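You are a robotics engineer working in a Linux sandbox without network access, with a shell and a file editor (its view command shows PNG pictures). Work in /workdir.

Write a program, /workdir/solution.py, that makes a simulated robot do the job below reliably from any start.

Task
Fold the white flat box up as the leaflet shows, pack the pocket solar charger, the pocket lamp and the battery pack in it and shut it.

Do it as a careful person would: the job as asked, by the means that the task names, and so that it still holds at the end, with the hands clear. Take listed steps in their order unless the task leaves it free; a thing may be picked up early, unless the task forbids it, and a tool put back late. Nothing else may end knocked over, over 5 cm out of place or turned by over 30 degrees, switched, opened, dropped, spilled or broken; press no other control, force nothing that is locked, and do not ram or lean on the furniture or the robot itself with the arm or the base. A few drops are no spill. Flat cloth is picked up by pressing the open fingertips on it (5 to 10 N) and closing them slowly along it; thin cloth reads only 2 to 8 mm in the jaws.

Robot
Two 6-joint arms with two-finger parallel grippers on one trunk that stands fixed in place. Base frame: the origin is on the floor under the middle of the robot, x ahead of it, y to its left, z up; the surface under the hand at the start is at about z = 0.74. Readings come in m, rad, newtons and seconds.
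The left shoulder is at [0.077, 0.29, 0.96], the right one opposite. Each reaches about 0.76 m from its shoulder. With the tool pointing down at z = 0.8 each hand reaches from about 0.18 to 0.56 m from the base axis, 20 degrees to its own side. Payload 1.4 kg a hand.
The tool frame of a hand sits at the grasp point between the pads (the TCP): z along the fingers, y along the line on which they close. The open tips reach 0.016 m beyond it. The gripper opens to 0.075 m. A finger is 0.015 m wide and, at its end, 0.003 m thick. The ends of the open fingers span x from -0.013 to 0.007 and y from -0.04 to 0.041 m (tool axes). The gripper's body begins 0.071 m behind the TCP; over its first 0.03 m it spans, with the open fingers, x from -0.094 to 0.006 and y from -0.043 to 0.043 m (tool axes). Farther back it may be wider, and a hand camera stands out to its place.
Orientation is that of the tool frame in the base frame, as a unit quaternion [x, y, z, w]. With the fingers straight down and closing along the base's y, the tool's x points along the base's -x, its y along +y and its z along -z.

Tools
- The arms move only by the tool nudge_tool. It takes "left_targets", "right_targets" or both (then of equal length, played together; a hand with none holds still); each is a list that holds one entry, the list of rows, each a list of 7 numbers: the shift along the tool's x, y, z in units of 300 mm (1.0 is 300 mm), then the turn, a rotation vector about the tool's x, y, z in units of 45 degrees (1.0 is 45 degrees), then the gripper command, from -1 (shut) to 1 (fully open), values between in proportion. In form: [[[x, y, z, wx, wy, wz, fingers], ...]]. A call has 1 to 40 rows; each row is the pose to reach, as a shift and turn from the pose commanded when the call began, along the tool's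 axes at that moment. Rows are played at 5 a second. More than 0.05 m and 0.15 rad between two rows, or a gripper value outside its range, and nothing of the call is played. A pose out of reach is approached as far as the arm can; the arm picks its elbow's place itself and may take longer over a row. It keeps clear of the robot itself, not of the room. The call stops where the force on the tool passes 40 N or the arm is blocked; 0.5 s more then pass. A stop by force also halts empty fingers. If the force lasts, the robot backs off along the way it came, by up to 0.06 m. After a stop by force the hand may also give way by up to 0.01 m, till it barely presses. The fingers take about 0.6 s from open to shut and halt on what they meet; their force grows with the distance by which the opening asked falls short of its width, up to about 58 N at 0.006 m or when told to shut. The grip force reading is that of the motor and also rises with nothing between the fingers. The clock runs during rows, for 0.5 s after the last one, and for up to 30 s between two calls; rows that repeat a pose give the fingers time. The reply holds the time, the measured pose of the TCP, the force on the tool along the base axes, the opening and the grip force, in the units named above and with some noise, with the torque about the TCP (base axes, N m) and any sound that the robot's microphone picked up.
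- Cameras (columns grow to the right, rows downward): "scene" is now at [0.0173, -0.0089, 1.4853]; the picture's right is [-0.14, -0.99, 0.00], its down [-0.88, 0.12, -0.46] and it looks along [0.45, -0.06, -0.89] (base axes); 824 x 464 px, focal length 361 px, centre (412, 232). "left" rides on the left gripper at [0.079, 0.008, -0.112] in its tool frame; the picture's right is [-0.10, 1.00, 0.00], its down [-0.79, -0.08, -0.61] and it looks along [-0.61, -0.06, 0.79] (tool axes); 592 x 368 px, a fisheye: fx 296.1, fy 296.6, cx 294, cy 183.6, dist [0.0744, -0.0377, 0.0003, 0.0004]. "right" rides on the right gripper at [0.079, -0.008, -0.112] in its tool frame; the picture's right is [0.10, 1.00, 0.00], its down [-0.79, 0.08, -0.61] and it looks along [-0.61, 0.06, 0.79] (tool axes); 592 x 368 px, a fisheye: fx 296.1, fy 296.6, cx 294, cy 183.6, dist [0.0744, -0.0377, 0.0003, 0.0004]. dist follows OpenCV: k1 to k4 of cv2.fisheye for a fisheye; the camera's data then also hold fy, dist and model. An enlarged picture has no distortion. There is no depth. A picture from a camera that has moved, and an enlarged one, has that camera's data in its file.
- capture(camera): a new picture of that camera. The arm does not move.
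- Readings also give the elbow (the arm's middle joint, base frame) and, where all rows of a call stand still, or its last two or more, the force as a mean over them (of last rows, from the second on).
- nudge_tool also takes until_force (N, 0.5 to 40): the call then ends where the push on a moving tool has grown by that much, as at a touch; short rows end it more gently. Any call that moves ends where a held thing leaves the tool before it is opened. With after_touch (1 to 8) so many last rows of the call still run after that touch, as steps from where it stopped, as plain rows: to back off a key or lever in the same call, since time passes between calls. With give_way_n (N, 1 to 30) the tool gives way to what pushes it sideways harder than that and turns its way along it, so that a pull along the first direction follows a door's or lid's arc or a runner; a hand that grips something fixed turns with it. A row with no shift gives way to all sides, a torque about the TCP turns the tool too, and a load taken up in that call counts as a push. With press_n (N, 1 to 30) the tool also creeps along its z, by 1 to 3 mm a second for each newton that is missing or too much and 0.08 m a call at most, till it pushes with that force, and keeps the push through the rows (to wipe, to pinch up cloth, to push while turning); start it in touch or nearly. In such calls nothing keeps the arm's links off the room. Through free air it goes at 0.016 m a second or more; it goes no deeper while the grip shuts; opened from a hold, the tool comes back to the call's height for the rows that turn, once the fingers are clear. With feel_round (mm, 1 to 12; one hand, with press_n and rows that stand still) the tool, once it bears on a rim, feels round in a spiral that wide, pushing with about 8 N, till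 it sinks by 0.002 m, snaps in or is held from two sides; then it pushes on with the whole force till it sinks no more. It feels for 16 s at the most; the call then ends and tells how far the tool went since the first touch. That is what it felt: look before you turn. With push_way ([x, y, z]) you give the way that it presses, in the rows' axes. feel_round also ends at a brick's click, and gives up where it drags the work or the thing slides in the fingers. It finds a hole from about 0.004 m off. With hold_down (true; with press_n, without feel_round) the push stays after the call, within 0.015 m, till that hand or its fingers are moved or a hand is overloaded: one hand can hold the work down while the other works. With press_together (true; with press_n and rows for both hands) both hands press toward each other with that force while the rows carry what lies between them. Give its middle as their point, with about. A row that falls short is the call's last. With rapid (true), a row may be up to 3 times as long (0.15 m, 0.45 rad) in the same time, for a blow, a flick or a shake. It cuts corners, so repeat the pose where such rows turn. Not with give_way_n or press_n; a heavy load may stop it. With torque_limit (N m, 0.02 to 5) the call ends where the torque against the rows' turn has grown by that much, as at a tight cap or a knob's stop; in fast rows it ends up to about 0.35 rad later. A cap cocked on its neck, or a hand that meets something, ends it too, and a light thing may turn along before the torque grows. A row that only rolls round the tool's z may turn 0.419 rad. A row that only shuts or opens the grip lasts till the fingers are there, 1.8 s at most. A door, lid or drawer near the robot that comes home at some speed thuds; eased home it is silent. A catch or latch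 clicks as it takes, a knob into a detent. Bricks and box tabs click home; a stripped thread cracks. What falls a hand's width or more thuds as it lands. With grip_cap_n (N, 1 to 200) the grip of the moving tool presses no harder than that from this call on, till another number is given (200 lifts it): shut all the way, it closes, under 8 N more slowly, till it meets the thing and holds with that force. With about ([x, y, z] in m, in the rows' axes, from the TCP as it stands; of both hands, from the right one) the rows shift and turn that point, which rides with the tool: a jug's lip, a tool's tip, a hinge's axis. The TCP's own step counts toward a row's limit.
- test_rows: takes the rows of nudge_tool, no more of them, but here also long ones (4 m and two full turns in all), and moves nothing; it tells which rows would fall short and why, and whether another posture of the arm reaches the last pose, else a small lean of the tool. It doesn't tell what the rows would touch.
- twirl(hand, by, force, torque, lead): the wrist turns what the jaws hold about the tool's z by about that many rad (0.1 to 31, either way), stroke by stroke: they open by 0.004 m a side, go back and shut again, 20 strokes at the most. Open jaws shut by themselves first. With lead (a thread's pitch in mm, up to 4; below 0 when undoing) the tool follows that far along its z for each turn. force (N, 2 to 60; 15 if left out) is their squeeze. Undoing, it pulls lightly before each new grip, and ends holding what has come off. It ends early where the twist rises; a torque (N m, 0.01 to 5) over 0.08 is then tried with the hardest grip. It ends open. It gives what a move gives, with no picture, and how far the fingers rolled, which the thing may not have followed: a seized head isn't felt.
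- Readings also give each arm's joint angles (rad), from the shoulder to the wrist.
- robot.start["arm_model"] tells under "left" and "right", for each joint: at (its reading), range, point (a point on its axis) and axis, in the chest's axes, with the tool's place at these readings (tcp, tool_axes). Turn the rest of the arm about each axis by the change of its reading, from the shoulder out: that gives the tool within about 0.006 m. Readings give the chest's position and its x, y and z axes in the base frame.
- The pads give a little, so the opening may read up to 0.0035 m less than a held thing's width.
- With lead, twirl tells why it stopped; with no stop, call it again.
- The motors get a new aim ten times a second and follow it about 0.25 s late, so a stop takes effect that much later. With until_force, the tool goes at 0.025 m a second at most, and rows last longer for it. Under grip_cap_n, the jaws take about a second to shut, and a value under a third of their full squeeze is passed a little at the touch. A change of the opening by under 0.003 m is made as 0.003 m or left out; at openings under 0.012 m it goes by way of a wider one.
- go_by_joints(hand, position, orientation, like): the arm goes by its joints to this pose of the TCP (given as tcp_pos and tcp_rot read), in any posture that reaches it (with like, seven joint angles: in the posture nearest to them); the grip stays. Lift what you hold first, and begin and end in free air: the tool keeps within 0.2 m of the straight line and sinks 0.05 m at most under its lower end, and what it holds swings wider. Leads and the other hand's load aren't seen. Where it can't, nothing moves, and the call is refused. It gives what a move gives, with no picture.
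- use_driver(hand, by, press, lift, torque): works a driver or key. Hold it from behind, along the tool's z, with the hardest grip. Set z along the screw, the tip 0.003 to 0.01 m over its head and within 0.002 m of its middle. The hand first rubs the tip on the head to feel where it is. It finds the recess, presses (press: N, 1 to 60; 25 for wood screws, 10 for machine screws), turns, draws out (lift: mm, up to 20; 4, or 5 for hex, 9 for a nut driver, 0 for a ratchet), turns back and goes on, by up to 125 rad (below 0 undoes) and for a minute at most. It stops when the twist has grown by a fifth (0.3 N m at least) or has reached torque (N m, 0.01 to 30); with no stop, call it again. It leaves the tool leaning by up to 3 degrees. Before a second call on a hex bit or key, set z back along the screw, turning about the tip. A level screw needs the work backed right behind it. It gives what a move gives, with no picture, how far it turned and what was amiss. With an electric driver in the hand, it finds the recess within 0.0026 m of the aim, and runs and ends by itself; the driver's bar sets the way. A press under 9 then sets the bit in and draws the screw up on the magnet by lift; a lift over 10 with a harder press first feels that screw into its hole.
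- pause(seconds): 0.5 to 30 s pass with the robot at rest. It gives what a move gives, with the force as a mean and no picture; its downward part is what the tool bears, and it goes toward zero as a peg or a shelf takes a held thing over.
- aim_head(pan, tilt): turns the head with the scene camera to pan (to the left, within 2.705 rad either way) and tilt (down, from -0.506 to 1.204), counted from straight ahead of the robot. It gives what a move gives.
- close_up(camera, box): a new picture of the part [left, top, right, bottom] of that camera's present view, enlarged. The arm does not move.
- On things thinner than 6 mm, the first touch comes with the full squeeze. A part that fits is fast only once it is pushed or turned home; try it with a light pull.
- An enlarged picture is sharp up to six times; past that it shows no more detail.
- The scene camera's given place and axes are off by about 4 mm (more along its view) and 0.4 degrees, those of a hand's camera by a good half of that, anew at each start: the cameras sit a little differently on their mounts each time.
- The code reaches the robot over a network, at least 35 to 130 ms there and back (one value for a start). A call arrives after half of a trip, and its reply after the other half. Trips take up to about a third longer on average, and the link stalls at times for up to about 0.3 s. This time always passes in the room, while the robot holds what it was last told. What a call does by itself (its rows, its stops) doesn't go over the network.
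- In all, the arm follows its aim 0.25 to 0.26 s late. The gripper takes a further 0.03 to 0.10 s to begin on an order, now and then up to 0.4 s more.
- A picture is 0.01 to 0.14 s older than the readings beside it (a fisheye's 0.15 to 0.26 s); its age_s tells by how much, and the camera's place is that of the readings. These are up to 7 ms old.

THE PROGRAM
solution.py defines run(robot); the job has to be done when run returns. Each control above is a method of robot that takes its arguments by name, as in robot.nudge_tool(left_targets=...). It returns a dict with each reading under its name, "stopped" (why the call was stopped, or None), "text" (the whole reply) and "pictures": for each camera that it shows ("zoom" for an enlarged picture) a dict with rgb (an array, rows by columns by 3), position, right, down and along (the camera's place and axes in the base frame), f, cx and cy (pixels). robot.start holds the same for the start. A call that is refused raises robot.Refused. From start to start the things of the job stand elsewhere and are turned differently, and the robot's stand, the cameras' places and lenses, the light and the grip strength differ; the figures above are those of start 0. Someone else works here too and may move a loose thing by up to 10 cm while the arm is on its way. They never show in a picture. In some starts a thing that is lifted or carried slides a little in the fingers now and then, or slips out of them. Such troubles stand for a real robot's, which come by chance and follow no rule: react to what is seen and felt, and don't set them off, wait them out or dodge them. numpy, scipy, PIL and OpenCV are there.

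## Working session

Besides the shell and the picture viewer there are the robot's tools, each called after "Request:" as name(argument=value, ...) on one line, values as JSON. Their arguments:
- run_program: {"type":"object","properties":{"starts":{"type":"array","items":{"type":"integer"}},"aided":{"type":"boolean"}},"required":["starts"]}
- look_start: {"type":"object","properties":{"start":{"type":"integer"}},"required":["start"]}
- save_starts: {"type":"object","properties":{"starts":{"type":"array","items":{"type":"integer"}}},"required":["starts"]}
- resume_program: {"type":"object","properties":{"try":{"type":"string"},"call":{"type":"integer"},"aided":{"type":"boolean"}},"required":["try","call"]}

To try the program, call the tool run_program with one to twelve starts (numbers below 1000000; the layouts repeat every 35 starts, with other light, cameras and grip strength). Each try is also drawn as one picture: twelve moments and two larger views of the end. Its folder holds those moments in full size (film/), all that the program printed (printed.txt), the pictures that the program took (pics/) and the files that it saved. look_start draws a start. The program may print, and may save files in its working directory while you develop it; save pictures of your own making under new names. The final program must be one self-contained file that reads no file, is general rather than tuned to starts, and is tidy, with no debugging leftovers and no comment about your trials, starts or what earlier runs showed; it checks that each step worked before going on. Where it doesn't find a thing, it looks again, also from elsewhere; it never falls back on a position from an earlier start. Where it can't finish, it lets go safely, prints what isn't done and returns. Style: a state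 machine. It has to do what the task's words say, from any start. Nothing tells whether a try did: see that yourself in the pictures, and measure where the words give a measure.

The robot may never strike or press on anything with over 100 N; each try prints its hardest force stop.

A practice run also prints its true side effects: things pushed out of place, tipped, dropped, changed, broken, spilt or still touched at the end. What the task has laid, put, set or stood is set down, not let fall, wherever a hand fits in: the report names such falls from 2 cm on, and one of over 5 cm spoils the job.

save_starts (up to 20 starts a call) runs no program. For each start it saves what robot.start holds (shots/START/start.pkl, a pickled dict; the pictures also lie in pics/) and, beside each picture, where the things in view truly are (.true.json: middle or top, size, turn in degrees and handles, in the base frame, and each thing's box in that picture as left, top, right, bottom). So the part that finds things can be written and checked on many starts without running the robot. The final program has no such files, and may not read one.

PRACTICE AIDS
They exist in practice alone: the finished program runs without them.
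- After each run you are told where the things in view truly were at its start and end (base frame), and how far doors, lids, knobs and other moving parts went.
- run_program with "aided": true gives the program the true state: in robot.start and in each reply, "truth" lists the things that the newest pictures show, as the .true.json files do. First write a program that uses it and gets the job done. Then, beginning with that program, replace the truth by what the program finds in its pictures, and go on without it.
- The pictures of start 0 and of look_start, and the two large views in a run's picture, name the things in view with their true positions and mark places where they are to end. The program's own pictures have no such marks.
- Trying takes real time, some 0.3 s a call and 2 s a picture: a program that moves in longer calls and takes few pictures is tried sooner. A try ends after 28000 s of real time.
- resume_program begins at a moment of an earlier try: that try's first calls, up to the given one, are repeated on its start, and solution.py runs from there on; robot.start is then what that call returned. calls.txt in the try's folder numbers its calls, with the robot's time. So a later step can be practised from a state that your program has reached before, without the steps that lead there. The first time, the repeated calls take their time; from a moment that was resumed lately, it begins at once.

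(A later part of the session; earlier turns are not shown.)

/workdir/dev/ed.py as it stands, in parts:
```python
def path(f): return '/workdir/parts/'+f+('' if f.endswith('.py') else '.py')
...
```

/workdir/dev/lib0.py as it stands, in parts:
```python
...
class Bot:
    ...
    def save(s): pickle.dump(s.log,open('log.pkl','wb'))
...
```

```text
truly, at the start (base frame, m): white flat box middle [0.495, -0.134, 0.741], turned -98.0 degrees; pocket solar charger middle [0.273, 0.127, 0.748], turned 144.0 degrees; white flat box inside top [0.496, -0.134, 0.743], turned -98.0 degrees; pocket lamp middle [0.341, 0.042, 0.749], turned 85.0 degrees; battery pack middle [0.542, 0.073, 0.749], turned 59.0 degrees; white flat box inner wall middle [0.365, -0.116, 0.741], turned to -0.0 degrees (shut 90.0, open 0.0); white flat box left front ear middle [0.43, -0.005, 0.741], turned to -0.0 degrees (shut 90.0, open 0.0); white flat box wall top middle [0.391, -0.12, 0.741], turned to -0.0 degrees (shut 90.0, open 0.0); white flat box front wall middle [0.416, -0.123, 0.741], turned to -0.0 degrees (shut 90.0, open 0.0); white flat box right front ear middle [0.397, -0.241, 0.741], turned to -0.0 degrees (shut 90.0, open 0.0); white flat box left side middle [0.511, -0.016, 0.741], turned to 0.0 degrees (shut 90.0, open 0.0); white flat box right side middle [0.478, -0.252, 0.741], turned to 0.0 degrees (shut 90.0, open 0.0); white flat box left back ear middle [0.589, -0.027, 0.741], turned to 0.0 degrees (shut 90.0, open 0.0); white flat box back wall middle [0.573, -0.145, 0.741], turned to -0.0 degrees (shut 90.0, open 0.0); white flat box right back ear middle [0.556, -0.263, 0.741], turned to 0.0 degrees (shut 90.0, open 0.0); white flat box lid middle [0.646, -0.155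, 0.741], turned to -0.0 degrees (shut 90.0, open 0.0)
truly, at the end (base frame, m): white flat box middle [0.389, 0.036, 0.741], turned -169.0 degrees; pocket solar charger middle [0.342, 0.021, 0.751], turned 11.0 degrees; white flat box inside top [0.39, 0.034, 0.743], turned -169.0 degrees; box leaflet middle [0.58, -0.518, 0.873], turned -95.0 degrees; red plug middle [0.277, -0.782, 0.746], turned 0.0 degrees; white flat box wall top middle [0.379, 0.088, 0.787], turned to 89.0 degrees (shut 90.0, open 0.0); white flat box right front ear middle [0.312, 0.075, 0.764], turned to 89.6 degrees (shut 90.0, open 0.0); green plug middle [0.307, -0.847, 0.746], turned 0.0 degrees; white flat box front wall middle [0.379, 0.091, 0.764], turned to 89.3 degrees (shut 90.0, open 0.0); white flat box inner wall middle [0.38, 0.084, 0.765], turned to 90.1 degrees (shut 90.0, open 0.0); white flat box lid flap middle [0.381, 0.08, 0.766], turned to 85.5 degrees (shut 90.0, open 0.0)
truly, parts that move: white flat box inner wall turns from 90 (shut) to 0 (open) degrees: -0 at the start, -0 to 109 on the way, 90.1 at the end; white flat box left front ear turns from 90 (shut) to 0 (open) degrees: -0 at the start, -27.9 to 151.8 on the way, 89.6 at the end; white flat box wall top turns from 90 (shut) to 0 (open) degrees: -0 at the start, -0 to 98.3 on the way, 89 at the end; white flat box front wall turns from 90 (shut) to 0 (open) degrees: -0 at the start, -0.1 to 90.7 on the way, 89.3 at the end; white flat box right front ear turns from 90 (shut) to 0 (open) degrees: -0 at the start, -27.1 to 151.9 on the way, 89.6 at the end; white flat box left side turns from 90 (shut) to 0 (open) degrees: 0 at the start, -0.8 to 146.7 on the way, 89.4 at the end; white flat box right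 side turns from 90 (shut) to 0 (open) degrees: 0 at the start, 0 to 145.9 on the way, 89.4 at the end; white flat box left back ear turns from 90 (shut) to 0 (open) degrees: 0 at the start, -27.9 to 151.9 on the way, 89 at the end
While in 'shift': the solar charger has slipped from the fingers.
The box is folded, packed and shut.

start 370: the program ran to its end; ended at 1146 s after 540 calls; force stops 0; side effects: none; picture: runs/194_start370/film.png
truly, at the start (base frame, m): white flat box middle [0.363, -0.137, 0.741], turned -78.0 degrees; pocket solar charger middle [0.254, 0.185, 0.748], turned -105.0 degrees; white flat box inside top [0.364, -0.137, 0.743], turned -78.0 degrees; pocket lamp middle [0.325, 0.086, 0.749], turned -114.0 degrees; battery pack middle [0.48, 0.14, 0.749], turned 65.0 degrees; white flat box front wall middle [0.285, -0.153, 0.741], turned to -0.0 degrees (shut 90.0, open 0.0); white flat box wall top middle [0.26, -0.158, 0.741], turned to -0.0 degrees (shut 90.0, open 0.0); white flat box inner wall middle [0.235, -0.164, 0.741], turned to -0.0 degrees (shut 90.0, open 0.0); white flat box left side middle [0.338, -0.02, 0.741], turned to 0.0 degrees (shut 90.0, open 0.0); white flat box left front ear middle [0.258, -0.037, 0.741], turned to -0.0 degrees (shut 90.0, open 0.0); white flat box back wall middle [0.44, -0.121, 0.741], turned to -0.0 degrees (shut 90.0, open 0.0); white flat box left back ear middle [0.415, -0.005, 0.741], turned to 0.0 degrees (shut 90.0, open 0.0); white flat box right side middle [0.387, -0.254, 0.741], turned to 0.0 degrees (shut 90.0, open 0.0); white flat box right front ear middle [0.307, -0.27, 0.741], turned to -0.0 degrees (shut 90.0, open 0.0); white flat box right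 back ear middle [0.464, -0.238, 0.741], turned to 0.0 degrees (shut 90.0, open 0.0); white flat box lid middle [0.513, -0.106, 0.741], turned to -0.0 degrees (shut 90.0, open 0.0)
truly, at the end (base frame, m): white flat box middle [0.374, -0.038, 0.741], turned -39.0 degrees; white flat box inside top [0.375, -0.036, 0.743], turned -39.0 degrees; pocket lamp middle [0.374, -0.033, 0.752], turned 142.0 degrees; battery pack middle [0.331, -0.003, 0.752], turned 142.0 degrees; yellow plug middle [0.287, -0.727, 0.746], turned 0.0 degrees; red plug middle [0.227, -0.732, 0.746], turned 0.0 degrees; box leaflet middle [0.583, -0.469, 0.873], turned -86.0 degrees; green plug middle [0.257, -0.797, 0.746], turned 0.0 degrees; blue plug middle [0.317, -0.792, 0.746], turned 0.0 degrees; white flat box right front ear middle [0.394, -0.122, 0.764], turned to 89.6 degrees (shut 90.0, open 0.0); white flat box wall top middle [0.341, -0.079, 0.787], turned to 90.1 degrees (shut 90.0, open 0.0); white flat box front wall middle [0.339, -0.082, 0.764], turned to 89.3 degrees (shut 90.0, open 0.0); white flat box inner wall middle [0.343, -0.076, 0.764], turned to 89.0 degrees (shut 90.0, open 0.0); white flat box lid flap middle [0.346, -0.073, 0.766], turned to 86.7 degrees (shut 90.0, open 0.0)
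truly, parts that move: white flat box front wall turns from 90 (shut) to 0 (open) degrees: -0 at the start, -0 to 90.7 on the way, 89.3 at the end; white flat box wall top turns from 90 (shut) to 0 (open) degrees: -0 at the start, -0 to 98.5 on the way, 90.1 at the end; white flat box inner wall turns from 90 (shut) to 0 (open) degrees: -0 at the start, -0 to 101.3 on the way, 89 at the end; white flat box left side turns from 90 (shut) to 0 (open) degrees: 0 at the start, -0.5 to 146 on the way, 89.3 at the end; white flat box left front ear turns from 90 (shut) to 0 (open) degrees: -0 at the start, -27.5 to 152.3 on the way, 89.6 at the end; white flat box back wall turns from 90 (shut) to 0 (open) degrees: -0 at the start, -5.7 to 90.6 on the way, 88 at the end; white flat box left back ear turns from 90 (shut) to 0 (open) degrees: 0 at the start, -27.5 to 151.3 on the way, 90.3 at the end; white flat box right side turns from 90 (shut) to 0 (open) degrees: 0 at the start, -0.2 to 144.9 on the way, 89.3 at the end
While in 'fold': the left jaws read 0.0 mm.
The box is folded, packed and shut.

start 373: the program ran to its end; ended at 1053 s after 494 calls; force stops 0; side effects: none; picture: runs/194_start373/film.png
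truly, at the start (base frame, m): white flat box middle [0.397, -0.078, 0.741], turned -98.0 degrees; pocket solar charger middle [0.32, 0.171, 0.748], turned 85.0 degrees; white flat box inside top [0.399, -0.078, 0.743], turned -98.0 degrees; pocket lamp middle [0.661, 0.019, 0.749], turned 32.0 degrees; battery pack middle [0.431, 0.154, 0.749], turned -40.0 degrees; white flat box left front ear middle [0.333, 0.052, 0.741], turned to -0.0 degrees (shut 90.0, open 0.0); white flat box right front ear middle [0.299, -0.184, 0.741], turned to -0.0 degrees (shut 90.0, open 0.0); white flat box front wall middle [0.319, -0.067, 0.741], turned to -0.0 degrees (shut 90.0, open 0.0); white flat box wall top middle [0.293, -0.063, 0.741], turned to -0.0 degrees (shut 90.0, open 0.0); white flat box left side middle [0.414, 0.04, 0.741], turned to 0.0 degrees (shut 90.0, open 0.0); white flat box inner wall middle [0.268, -0.059, 0.741], turned to -0.0 degrees (shut 90.0, open 0.0); white flat box right side middle [0.38, -0.196, 0.741], turned to 0.0 degrees (shut 90.0, open 0.0); white flat box left back ear middle [0.492, 0.028, 0.741], turned to 0.0 degrees (shut 90.0, open 0.0); white flat box right back ear middle [0.458, -0.207, 0.741], turned to 0.0 degrees (shut 90.0, open 0.0); white flat box back wall middle [0.476, -0.089, 0.741], turned to -0.0 degrees (shut 90.0, open 0.0); white flat box right lid wing middle [0.536, -0.207, 0.741], turned to 0.0 degrees (shut 90.0, open 0.0)
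truly, at the end (base frame, m): white flat box middle [0.387, -0.011, 0.741], turned -37.0 degrees; pocket solar charger middle [0.431, -0.039, 0.751], turned 144.0 degrees; white flat box inside top [0.388, -0.01, 0.743], turned -37.0 degrees; pocket lamp middle [0.39, -0.003, 0.752], turned -36.0 degrees; battery pack middle [0.348, 0.028, 0.752], turned 143.0 degrees; white plug middle [0.447, -0.747, 0.746], turned 0.0 degrees
truly, parts that move: white flat box left front ear turns from 90 (shut) to 0 (open) degrees: -0 at the start, -23.2 to 151 on the way, 89.6 at the end; white flat box right front ear turns from 90 (shut) to 0 (open) degrees: -0 at the start, -19.1 to 151.5 on the way, 89.6 at the end; white flat box front wall turns from 90 (shut) to 0 (open) degrees: -0 at the start, -0 to 91.5 on the way, 89.3 at the end; white flat box wall top turns from 90 (shut) to 0 (open) degrees: -0 at the start, -0 to 97.9 on the way, 87.9 at the end; white flat box left side turns from 90 (shut) to 0 (open) degrees: 0 at the start, -1.1 to 144.5 on the way, 89.5 at the end; white flat box inner wall turns from 90 (shut) to 0 (open) degrees: -0 at the start, -0 to 110.2 on the way, 91.3 at the end; white flat box right side turns from 90 (shut) to 0 (open) degrees: 0 at the start, -0.3 to 143 on the way, 89.5 at the end; white flat box left back ear turns from 90 (shut) to 0 (open) degrees: 0 at the start, -23.1 to 151 on the way, 91.2 at the end
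While in 'shift': the battery pack seems to have been moved.
The box is folded, packed and shut.

start 375: the program ran to its end; ended at 1056 s after 517 calls; force stops 0; side effects: none; picture: runs/194_start375/film.png
truly, at the start (base frame, m): white flat box middle [0.461, -0.025, 0.741], turned -77.0 degrees; pocket solar charger middle [0.323, 0.177, 0.748], turned -72.0 degrees; white flat box inside top [0.463, -0.025, 0.743], turned -77.0 degrees; pocket lamp middle [0.46, 0.186, 0.749], turned 22.0 degrees; battery pack middle [0.573, 0.176, 0.749], turned 82.0 degrees; white flat box inner wall middle [0.334, -0.054, 0.741], turned to -0.0 degrees (shut 90.0, open 0.0); white flat box wall top middle [0.358, -0.048, 0.741], turned to -0.0 degrees (shut 90.0, open 0.0); white flat box front wall middle [0.384, -0.043, 0.741], turned to -0.0 degrees (shut 90.0, open 0.0); white flat box right front ear middle [0.407, -0.159, 0.741], turned to -0.0 degrees (shut 90.0, open 0.0); white flat box right side middle [0.487, -0.142, 0.741], turned to 0.0 degrees (shut 90.0, open 0.0); white flat box left front ear middle [0.355, 0.073, 0.741], turned to -0.0 degrees (shut 90.0, open 0.0); white flat box left side middle [0.435, 0.091, 0.741], turned to 0.0 degrees (shut 90.0, open 0.0); white flat box back wall middle [0.538, -0.008, 0.741], turned to -0.0 degrees (shut 90.0, open 0.0); white flat box right back ear middle [0.564, -0.125, 0.741], turned to 0.0 degrees (shut 90.0, open 0.0); white flat box left back ear middle [0.512, 0.108, 0.741], turned to 0.0 degrees (shut 90.0, open 0.0); white flat box lid middle [0.611, 0.008, 0.741], turned to -0.0 degrees (shut 90.0, open 0.0)
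truly, at the end (base frame, m): white flat box middle [0.374, -0.037, 0.741], turned -35.0 degrees; pocket solar charger middle [0.418, -0.063, 0.751], turned 145.0 degrees; white flat box inside top [0.375, -0.036, 0.743], turned -35.0 degrees; pocket lamp middle [0.374, -0.032, 0.752], turned 145.0 degrees; battery pack middle [0.331, 0.0, 0.752], turned -35.0 degrees; yellow plug middle [0.387, -0.677, 0.746], turned 0.0 degrees; white plug middle [0.447, -0.697, 0.746], turned 0.0 degrees; box leaflet middle [0.654, -0.383, 0.873], turned -93.0 degrees; white flat box wall top middle [0.344, -0.081, 0.787], turned to 89.6 degrees (shut 90.0, open 0.0); white flat box front wall middle [0.342, -0.084, 0.764], turned to 89.3 degrees (shut 90.0, open 0.0); white flat box inner wall middle [0.346, -0.078, 0.764], turned to 89.5 degrees (shut 90.0, open 0.0); white flat box lid flap middle [0.348, -0.075, 0.766], turned to 86.7 degrees (shut 90.0, open 0.0)
truly, parts that move: white flat box inner wall turns from 90 (shut) to 0 (open) degrees: -0 at the start, -0 to 109.2 on the way, 89.5 at the end; white flat box wall top turns from 90 (shut) to 0 (open) degrees: -0 at the start, -0 to 98.7 on the way, 89.6 at the end; white flat box front wall turns from 90 (shut) to 0 (open) degrees: -0 at the start, -0.2 to 91.2 on the way, 89.3 at the end; white flat box right front ear turns from 90 (shut) to 0 (open) degrees: -0 at the start, -20.2 to 152 on the way, 89.6 at the end; white flat box right side turns from 90 (shut) to 0 (open) degrees: 0 at the start, 0 to 143.3 on the way, 89.9 at the end; white flat box left front ear turns from 90 (shut) to 0 (open) degrees: -0 at the start, -19.8 to 150.4 on the way, 89.6 at the end; white flat box left side turns from 90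 (shut) to 0 (open) degrees: 0 at the start, 0 to 143.2 on the way, 89.3 at the end; white flat box back wall turns from 90 (shut) to 0 (open) degrees: -0 at the start, -4.2 to 90.6 on the way, 88 at the end
While in 'fold': the left jaws read 35.3 mm.
The box is folded, packed and shut.

start 376: the program ran to its end; ended at 1048 s after 498 calls; force stops 0; side effects: none; picture: runs/194_start376/film.png
truly, at the start (base frame, m): white flat box middle [0.38, -0.092, 0.741], turned -71.0 degrees; pocket solar charger middle [0.353, 0.136, 0.748], turned -73.0 degrees; white flat box inside top [0.381, -0.091, 0.743], turned -71.0 degrees; pocket lamp middle [0.343, 0.226, 0.749], turned 103.0 degrees; battery pack middle [0.487, 0.159, 0.749], turned -62.0 degrees; white flat box front wall middle [0.305, -0.118, 0.741], turned to -0.0 degrees (shut 90.0, open 0.0); white flat box wall top middle [0.28, -0.127, 0.741], turned to -0.0 degrees (shut 90.0, open 0.0); white flat box inner wall middle [0.256, -0.135, 0.741], turned to -0.0 degrees (shut 90.0, open 0.0); white flat box left front ear middle [0.263, -0.007, 0.741], turned to -0.0 degrees (shut 90.0, open 0.0); white flat box left side middle [0.34, 0.021, 0.741], turned to 0.0 degrees (shut 90.0, open 0.0); white flat box back wall middle [0.454, -0.066, 0.741], turned to -0.0 degrees (shut 90.0, open 0.0); white flat box left back ear middle [0.414, 0.046, 0.741], turned to 0.0 degrees (shut 90.0, open 0.0); white flat box right front ear middle [0.342, -0.231, 0.741], turned to -0.0 degrees (shut 90.0, open 0.0); white flat box right side middle [0.419, -0.204, 0.741], turned to 0.0 degrees (shut 90.0, open 0.0); white flat box left lid wing middle [0.491, 0.062, 0.741], turned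 to 0.0 degrees (shut 90.0, open 0.0); white flat box right back ear middle [0.493, -0.178, 0.741], turned to 0.0 degrees (shut 90.0, open 0.0)
truly, at the end (base frame, m): white flat box middle [0.411, 0.013, 0.741], turned -163.0 degrees; white flat box inside top [0.412, 0.011, 0.743], turned -163.0 degrees; battery pack middle [0.463, 0.032, 0.752], turned -163.0 degrees; box leaflet middle [0.631, -0.452, 0.873], turned -86.0 degrees
truly, parts that move: white flat box front wall turns from 90 (shut) to 0 (open) degrees: -0 at the start, -0.2 to 90.7 on the way, 89.3 at the end; white flat box wall top turns from 90 (shut) to 0 (open) degrees: -0 at the start, -0 to 98.5 on the way, 89.7 at the end; white flat box inner wall turns from 90 (shut) to 0 (open) degrees: -0 at the start, -0 to 108.6 on the way, 89.4 at the end; white flat box left front ear turns from 90 (shut) to 0 (open) degrees: -0 at the start, -30.4 to 151.9 on the way, 89.6 at the end; white flat box left side turns from 90 (shut) to 0 (open) degrees: 0 at the start, -0.8 to 147.3 on the way, 89.5 at the end; white flat box back wall turns from 90 (shut) to 0 (open) degrees: -0 at the start, -4.5 to 90.6 on the way, 87.8 at the end; white flat box left back ear turns from 90 (shut) to 0 (open) degrees: 0 at the start, -30.3 to 151.9 on the way, 90.4 at the end; white flat box right front ear turns from 90 (shut) to 0 (open) degrees: -0 at the start, -22.9 to 152.7 on the way, 89.6 at the end
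The box is folded, packed and shut.

start 378: the program ran to its end; ended at 1099 s after 535 calls; force stops 0; side effects: none; picture: runs/194_start378/film.png
truly, at the start (base frame, m): white flat box middle [0.378, -0.088, 0.741], turned -90.0 degrees; pocket solar charger middle [0.356, 0.105, 0.748], turned 56.0 degrees; white flat box inside top [0.38, -0.088, 0.743], turned -90.0 degrees; pocket lamp middle [0.453, 0.107, 0.749], turned -126.0 degrees; battery pack middle [0.548, 0.113, 0.749], turned -26.0 degrees; white flat box front wall middle [0.299, -0.088, 0.741], turned to -0.0 degrees (shut 90.0, open 0.0); white flat box wall top middle [0.273, -0.088, 0.741], turned to -0.0 degrees (shut 90.0, open 0.0); white flat box inner wall middle [0.248, -0.088, 0.741], turned to -0.0 degrees (shut 90.0, open 0.0); white flat box right front ear middle [0.296, -0.207, 0.741], turned to -0.0 degrees (shut 90.0, open 0.0); white flat box right side middle [0.378, -0.208, 0.741], turned to 0.0 degrees (shut 90.0, open 0.0); white flat box back wall middle [0.458, -0.088, 0.741], turned to -0.0 degrees (shut 90.0, open 0.0); white flat box left front ear middle [0.297, 0.031, 0.741], turned to -0.0 degrees (shut 90.0, open 0.0); white flat box left side middle [0.378, 0.031, 0.741], turned to 0.0 degrees (shut 90.0, open 0.0); white flat box right back ear middle [0.457, -0.207, 0.741], turned to 0.0 degrees (shut 90.0, open 0.0); white flat box left back ear middle [0.457, 0.03, 0.741], turned to 0.0 degrees (shut 90.0, open 0.0); white flat box lid middle [0.532, -0.088, 0.741], turned to -0.0 degrees (shut 90.0, open 0.0)
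truly, at the end (base frame, m): white flat box middle [0.377, 0.052, 0.741], turned -156.0 degrees; pocket solar charger middle [0.33, 0.029, 0.751], turned 24.0 degrees; white flat box inside top [0.378, 0.051, 0.743], turned -156.0 degrees; pocket lamp middle [0.387, 0.045, 0.752], turned 25.0 degrees; red plug middle [0.277, -0.782, 0.746], turned 0.0 degrees; box leaflet middle [0.644, -0.479, 0.873], turned -90.0 degrees; white flat box wall top middle [0.356, 0.101, 0.787], turned to 90.2 degrees (shut 90.0, open 0.0); white flat box left front ear middle [0.418, 0.128, 0.764], turned to 89.6 degrees (shut 90.0, open 0.0); white flat box front wall middle [0.354, 0.104, 0.764], turned to 89.3 degrees (shut 90.0, open 0.0); white flat box inner wall middle [0.357, 0.098, 0.764], turned to 88.9 degrees (shut 90.0, open 0.0); white flat box lid flap middle [0.359, 0.094, 0.767], turned to 86.5 degrees (shut 90.0, open 0.0); white flat box right front ear middle [0.293, 0.074, 0.764], turned to 89.6 degrees (shut 90.0, open 0.0); green plug middle [0.307, -0.847, 0.746], turned 0.0 degrees
truly, parts that move: white flat box front wall turns from 90 (shut) to 0 (open) degrees: -0 at the start, -0.1 to 91.1 on the way, 89.3 at the end; white flat box wall top turns from 90 (shut) to 0 (open) degrees: -0 at the start, -0 to 98.6 on the way, 90.2 at the end; white flat box inner wall turns from 90 (shut) to 0 (open) degrees: -0 at the start, -0 to 109.9 on the way, 88.9 at the end; white flat box right front ear turns from 90 (shut) to 0 (open) degrees: -0 at the start, -24.6 to 151.3 on the way, 89.6 at the end; white flat box right side turns from 90 (shut) to 0 (open) degrees: 0 at the start, 0 to 145 on the way, 89.3 at the end; white flat box back wall turns from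 90 (shut) to 0 (open) degrees: -0 at the start, -5.1 to 90.6 on the way, 87.7 at the end; white flat box left front ear turns from 90 (shut) to 0 (open) degrees: -0 at the start, -25.1 to 151.3 on the way, 89.6 at the end; white flat box left side turns from 90 (shut) to 0 (open) degrees: 0 at the start, -0.9 to 145.2 on the way, 89.9 at the end
While in 'shift': the battery pack seems to have been moved.
While in 'pack': the lamp seems to have been moved.
The box is folded, packed and shut.

start 380: the program ran to its end; ended at 1031 s after 497 calls; force stops 0; side effects: none; picture: runs/194_start380/film.png
truly, at the start (base frame, m): white flat box middle [0.478, -0.007, 0.741], turned -99.0 degrees; pocket solar charger middle [0.261, 0.216, 0.748], turned -33.0 degrees; white flat box inside top [0.48, -0.007, 0.743], turned -99.0 degrees; pocket lamp middle [0.37, 0.226, 0.749], turned 22.0 degrees; battery pack middle [0.621, 0.169, 0.749], turned 28.0 degrees; white flat box inner wall middle [0.349, 0.013, 0.741], turned to -0.0 degrees (shut 90.0, open 0.0); white flat box right front ear middle [0.379, -0.112, 0.741], turned to -0.0 degrees (shut 90.0, open 0.0); white flat box wall top middle [0.374, 0.009, 0.741], turned to -0.0 degrees (shut 90.0, open 0.0); white flat box left front ear middle [0.415, 0.123, 0.741], turned to -0.0 degrees (shut 90.0, open 0.0); white flat box front wall middle [0.4, 0.005, 0.741], turned to -0.0 degrees (shut 90.0, open 0.0); white flat box right side middle [0.46, -0.125, 0.741], turned to 0.0 degrees (shut 90.0, open 0.0); white flat box left side middle [0.496, 0.111, 0.741], turned to 0.0 degrees (shut 90.0, open 0.0); white flat box right back ear middle [0.538, -0.136, 0.741], turned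 to 0.0 degrees (shut 90.0, open 0.0); white flat box left back ear middle [0.574, 0.099, 0.741], turned to 0.0 degrees (shut 90.0, open 0.0); white flat box back wall middle [0.556, -0.019, 0.741], turned to -0.0 degrees (shut 90.0, open 0.0); white flat box right lid wing middle [0.616, -0.137, 0.741], turned to 0.0 degrees (shut 90.0, open 0.0)
truly, at the end (base frame, m): white flat box middle [0.38, 0.14, 0.741], turned -162.0 degrees; white flat box inside top [0.38, 0.139, 0.743], turned -162.0 degrees; battery pack middle [0.435, 0.156, 0.752], turned 17.0 degrees; red plug middle [0.277, -0.682, 0.746], turned 0.0 degrees; yellow plug middle [0.337, -0.677, 0.746], turned 0.0 degrees; white flat box wall top middle [0.363, 0.191, 0.786], turned to 92.3 degrees (shut 90.0, open 0.0); white plug middle [0.397, -0.697, 0.746], turned 0.0 degrees; white flat box front wall middle [0.362, 0.194, 0.764], turned to 89.4 degrees (shut 90.0, open 0.0); green plug middle [0.307, -0.747, 0.746], turned 0.0 degrees; white flat box inner wall middle [0.365, 0.188, 0.764], turned to 86.8 degrees (shut 90.0, open 0.0); white flat box lid flap middle [0.366, 0.184, 0.765], turned to 85.9 degrees (shut 90.0, open 0.0); box leaflet middle [0.606, -0.397, 0.873], turned -90.0 degrees; white flat box lid middle [0.382, 0.134, 0.785], turned to 93.9 degrees (shut 90.0, open 0.0); white flat box right side middle [0.288, 0.111, 0.764], turned to 89.5 degrees (shut 90.0, open 0.0); white flat box right lid wing middle [0.293, 0.108, 0.769], turned to 87.6 degrees (shut 90.0, open 0.0); white flat box left side middle [0.472, 0.17, 0.764], turned to 89.5 degrees (shut 90.0, open 0.0)
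truly, parts that move: white flat box inner wall turns from 90 (shut) to 0 (open) degrees: -0 at the start, -0 to 108.5 on the way, 86.8 at the end; white flat box right front ear turns from 90 (shut) to 0 (open) degrees: -0 at the start, -27.9 to 151.8 on the way, 89.6 at the end; white flat box wall top turns from 90 (shut) to 0 (open) degrees: -0 at the start, -0 to 98.5 on the way, 92.3 at the end; white flat box left front ear turns from 90 (shut) to 0 (open) degrees: -0 at the start, -27.3 to 151.9 on the way, 89.6 at the end; white flat box front wall turns from 90 (shut) to 0 (open) degrees: -0 at the start, -0 to 90.8 on the way, 89.4 at the end; white flat box right side turns from 90 (shut) to 0 (open) degrees: 0 at the start, -0.2 to 146.5 on the way, 89.5 at the end; white flat box left side turns from 90 (shut) to 0 (open) degrees: 0 at the start, -0.2 to 146 on the way, 89.5 at the end; white flat box right back ear turns from 90 (shut) to 0 (open) degrees: 0 at the start, -27.9 to 152.1 on the way, 90.6 at the end
The box is folded, packed and shut.

start 381: the program ran to its end; ended at 1153 s after 533 calls; force stops 0; side effects: none; picture: runs/194_start381/film.png
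truly, at the start (base frame, m): white flat box middle [0.516, -0.081, 0.741], turned 162.0 degrees; pocket solar charger middle [0.372, 0.1, 0.748], turned -75.0 degrees; white flat box inside top [0.515, -0.082, 0.743], turned 162.0 degrees; pocket lamp middle [0.474, 0.181, 0.749], turned 87.0 degrees; battery pack middle [0.528, 0.109, 0.749], turned 53.0 degrees; white flat box right lid wing middle [0.364, -0.195, 0.741], turned to 0.0 degrees (shut 90.0, open 0.0); white flat box right back ear middle [0.378, -0.118, 0.741], turned to 0.0 degrees (shut 90.0, open 0.0); white flat box lid middle [0.467, -0.226, 0.741], turned to -0.0 degrees (shut 90.0, open 0.0); white flat box right side middle [0.403, -0.043, 0.741], turned to 0.0 degrees (shut 90.0, open 0.0); white flat box back wall middle [0.491, -0.156, 0.741], turned to -0.0 degrees (shut 90.0, open 0.0); white flat box lid flap middle [0.445, -0.292, 0.741], turned to 0.0 degrees (shut 90.0, open 0.0); white flat box right front ear middle [0.429, 0.034, 0.741], turned to -0.0 degrees (shut 90.0, open 0.0); white flat box left lid wing middle [0.569, -0.263, 0.741], turned to 0.0 degrees (shut 90.0, open 0.0); white flat box front wall middle [0.541, -0.006, 0.741], turned to -0.0 degrees (shut 90.0, open 0.0); white flat box left back ear middle [0.604, -0.193, 0.741], turned to 0.0 degrees (shut 90.0, open 0.0); white flat box inner wall middle [0.557, 0.043, 0.741], turned to -0.0 degrees (shut 90.0, open 0.0)
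truly, at the end (base frame, m): white flat box middle [0.42, -0.096, 0.741], turned -15.0 degrees; white flat box inside top [0.42, -0.094, 0.743], turned -15.0 degrees; pocket lamp middle [0.416, -0.091, 0.752], turned -15.0 degrees; white flat box wall top middle [0.406, -0.147, 0.787], turned to 90.3 degrees (shut 90.0, open 0.0); white flat box front wall middle [0.405, -0.151, 0.764], turned to 89.3 degrees (shut 90.0, open 0.0); white flat box inner wall middle [0.407, -0.144, 0.764], turned to 88.8 degrees (shut 90.0, open 0.0); white flat box lid flap middle [0.408, -0.139, 0.768], turned to 86.6 degrees (shut 90.0, open 0.0); white flat box left side middle [0.326, -0.07, 0.764], turned to 89.2 degrees (shut 90.0, open 0.0); white flat box left lid wing middle [0.331, -0.067, 0.77], turned to 87.5 degrees (shut 90.0, open 0.0); white flat box lid middle [0.422, -0.089, 0.786], turned to 92.9 degrees (shut 90.0, open 0.0)
truly, parts that move: white flat box right lid wing turns from 90 (shut) to 0 (open) degrees: 0 at the start, 0 to 106.5 on the way, 87.5 at the end; white flat box right back ear turns from 90 (shut) to 0 (open) degrees: 0 at the start, -25.2 to 151.8 on the way, 90.2 at the end; white flat box lid turns from 90 (shut) to 0 (open) degrees: -0 at the start, -4.3 to 92.9 on the way, 92.9 at the end; white flat box right side turns from 90 (shut) to 0 (open) degrees: 0 at the start, -2.1 to 145.2 on the way, 89.2 at the end; white flat box back wall turns from 90 (shut) to 0 (open) degrees: -0 at the start, -2.3 to 90.6 on the way, 87.3 at the end; white flat box lid flap turns from 90 (shut) to 0 (open) degrees: 0 at the start, 0 to 139.2 on the way, 86.6 at the end; white flat box right front ear turns from 90 (shut) to 0 (open) degrees: -0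 at the start, -25.2 to 152.2 on the way, 89.6 at the end; white flat box left lid wing turns from 90 (shut) to 0 (open) degrees: 0 at the start, 0 to 107.6 on the way, 87.5 at the end
The box is folded, packed and shut.

start 384: the program ran to its end; ended at 1003 s after 478 calls; force stops 0; side effects: none; picture: runs/194_start384/film.png
truly, at the start (base frame, m): white flat box middle [0.374, -0.075, 0.741], turned -60.0 degrees; pocket solar charger middle [0.293, 0.125, 0.748], turned 122.0 degrees; white flat box inside top [0.375, -0.074, 0.743], turned -60.0 degrees; pocket lamp middle [0.492, 0.178, 0.749], turned -12.0 degrees; battery pack middle [0.589, 0.162, 0.749], turned 105.0 degrees; white flat box left back ear middle [0.382, 0.067, 0.741], turned to 0.0 degrees (shut 90.0, open 0.0); white flat box left lid wing middle [0.454, 0.097, 0.741], turned to 0.0 degrees (shut 90.0, open 0.0); white flat box left side middle [0.314, 0.028, 0.741], turned to 0.0 degrees (shut 90.0, open 0.0); white flat box wall top middle [0.283, -0.128, 0.741], turned to -0.0 degrees (shut 90.0, open 0.0); white flat box front wall middle [0.305, -0.115, 0.741], turned to -0.0 degrees (shut 90.0, open 0.0); white flat box left front ear middle [0.243, -0.013, 0.741], turned to -0.0 degrees (shut 90.0, open 0.0); white flat box inner wall middle [0.261, -0.141, 0.741], turned to -0.0 degrees (shut 90.0, open 0.0); white flat box right front ear middle [0.363, -0.219, 0.741], turned to -0.0 degrees (shut 90.0, open 0.0); white flat box back wall middle [0.442, -0.035, 0.741], turned to -0.0 degrees (shut 90.0, open 0.0); white flat box right side middle [0.434, -0.178, 0.741], turned to 0.0 degrees (shut 90.0, open 0.0); white flat box lid middle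 [0.506, 0.002, 0.741], turned to -0.0 degrees (shut 90.0, open 0.0)
truly, at the end (base frame, m): white flat box middle [0.413, 0.013, 0.741], turned -163.0 degrees; white flat box inside top [0.413, 0.012, 0.743], turned -163.0 degrees; battery pack middle [0.466, 0.031, 0.752], turned 18.0 degrees; red plug middle [0.277, -0.732, 0.746], turned 0.0 degrees; green plug middle [0.307, -0.797, 0.746], turned 0.0 degrees; box leaflet middle [0.63, -0.492, 0.873], turned -88.0 degrees
truly, parts that move: white flat box left back ear turns from 90 (shut) to 0 (open) degrees: 0 at the start, -35.4 to 150.9 on the way, 90 at the end; white flat box left lid wing turns from 90 (shut) to 0 (open) degrees: 0 at the start, 0 to 105.8 on the way, 87.6 at the end; white flat box left side turns from 90 (shut) to 0 (open) degrees: 0 at the start, -0.1 to 148.6 on the way, 88.8 at the end; white flat box wall top turns from 90 (shut) to 0 (open) degrees: -0 at the start, -0 to 98.5 on the way, 87.9 at the end; white flat box front wall turns from 90 (shut) to 0 (open) degrees: -0 at the start, -0 to 90.7 on the way, 89.3 at the end; white flat box left front ear turns from 90 (shut) to 0 (open) degrees: -0 at the start, -35.4 to 151.8 on the way, 89.6 at the end; white flat box inner wall turns from 90 (shut) to 0 (open) degrees: -0 at the start, -0 to 108.3 on the way, 91.2 at the end; white flat box right front ear turns from 90 (shut) to 0 (open) degrees: -0 at the start, -26.8 to 151.9 on the way, 89.6 at the end
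While in 'haul': the left jaws read 35.9 mm.
The box is folded, packed and shut.
```

```bash
cd /workdir; cat > dev/mont.py <<'EOF'
import sys,glob,os
from PIL import Image,ImageDraw
def files(run): return sorted(glob.glob(run+'/pics/*.png'),key=lambda f:int(os.path.basename(f).split('_')[0]))
runs=sorted(glob.glob('/workdir/runs/%s_*'%sys.argv[1]))
for kind in ('tray','end'):
    W=Image.new('RGB',(480*4,270*3))
    for i,run in enumerate(runs):
        fs=files(run); k=max(j for j,f in enumerate(fs) if f.endswith(('left.png','right.png')))
        z=[f for f in fs[k:] if 'zoom' in f]
        f=z[-1] if kind=='end' or len(z)<2 else z[1]
        im=Image.open(f).convert('RGB').resize((480,270)); ImageDraw.Draw(im).text((4,4),run[-8:]+' '+os.path.basename(f),fill=(255,255,0)); W.paste(im,(480*(i%4),270*(i//4)))
    W.save('/workdir/pics/%s_%s.png'%(sys.argv[1],kind))
EOF
python3 dev/mont.py 194; python3 dev/mont.py 190
```

```text
Traceback (most recent call last):
  File "/workdir/dev/mont.py", line 10, in <module>
    f=z[-1] if kind=='end' or len(z)<2 else z[1]
      ~^^^^
IndexError: list index out of range
```

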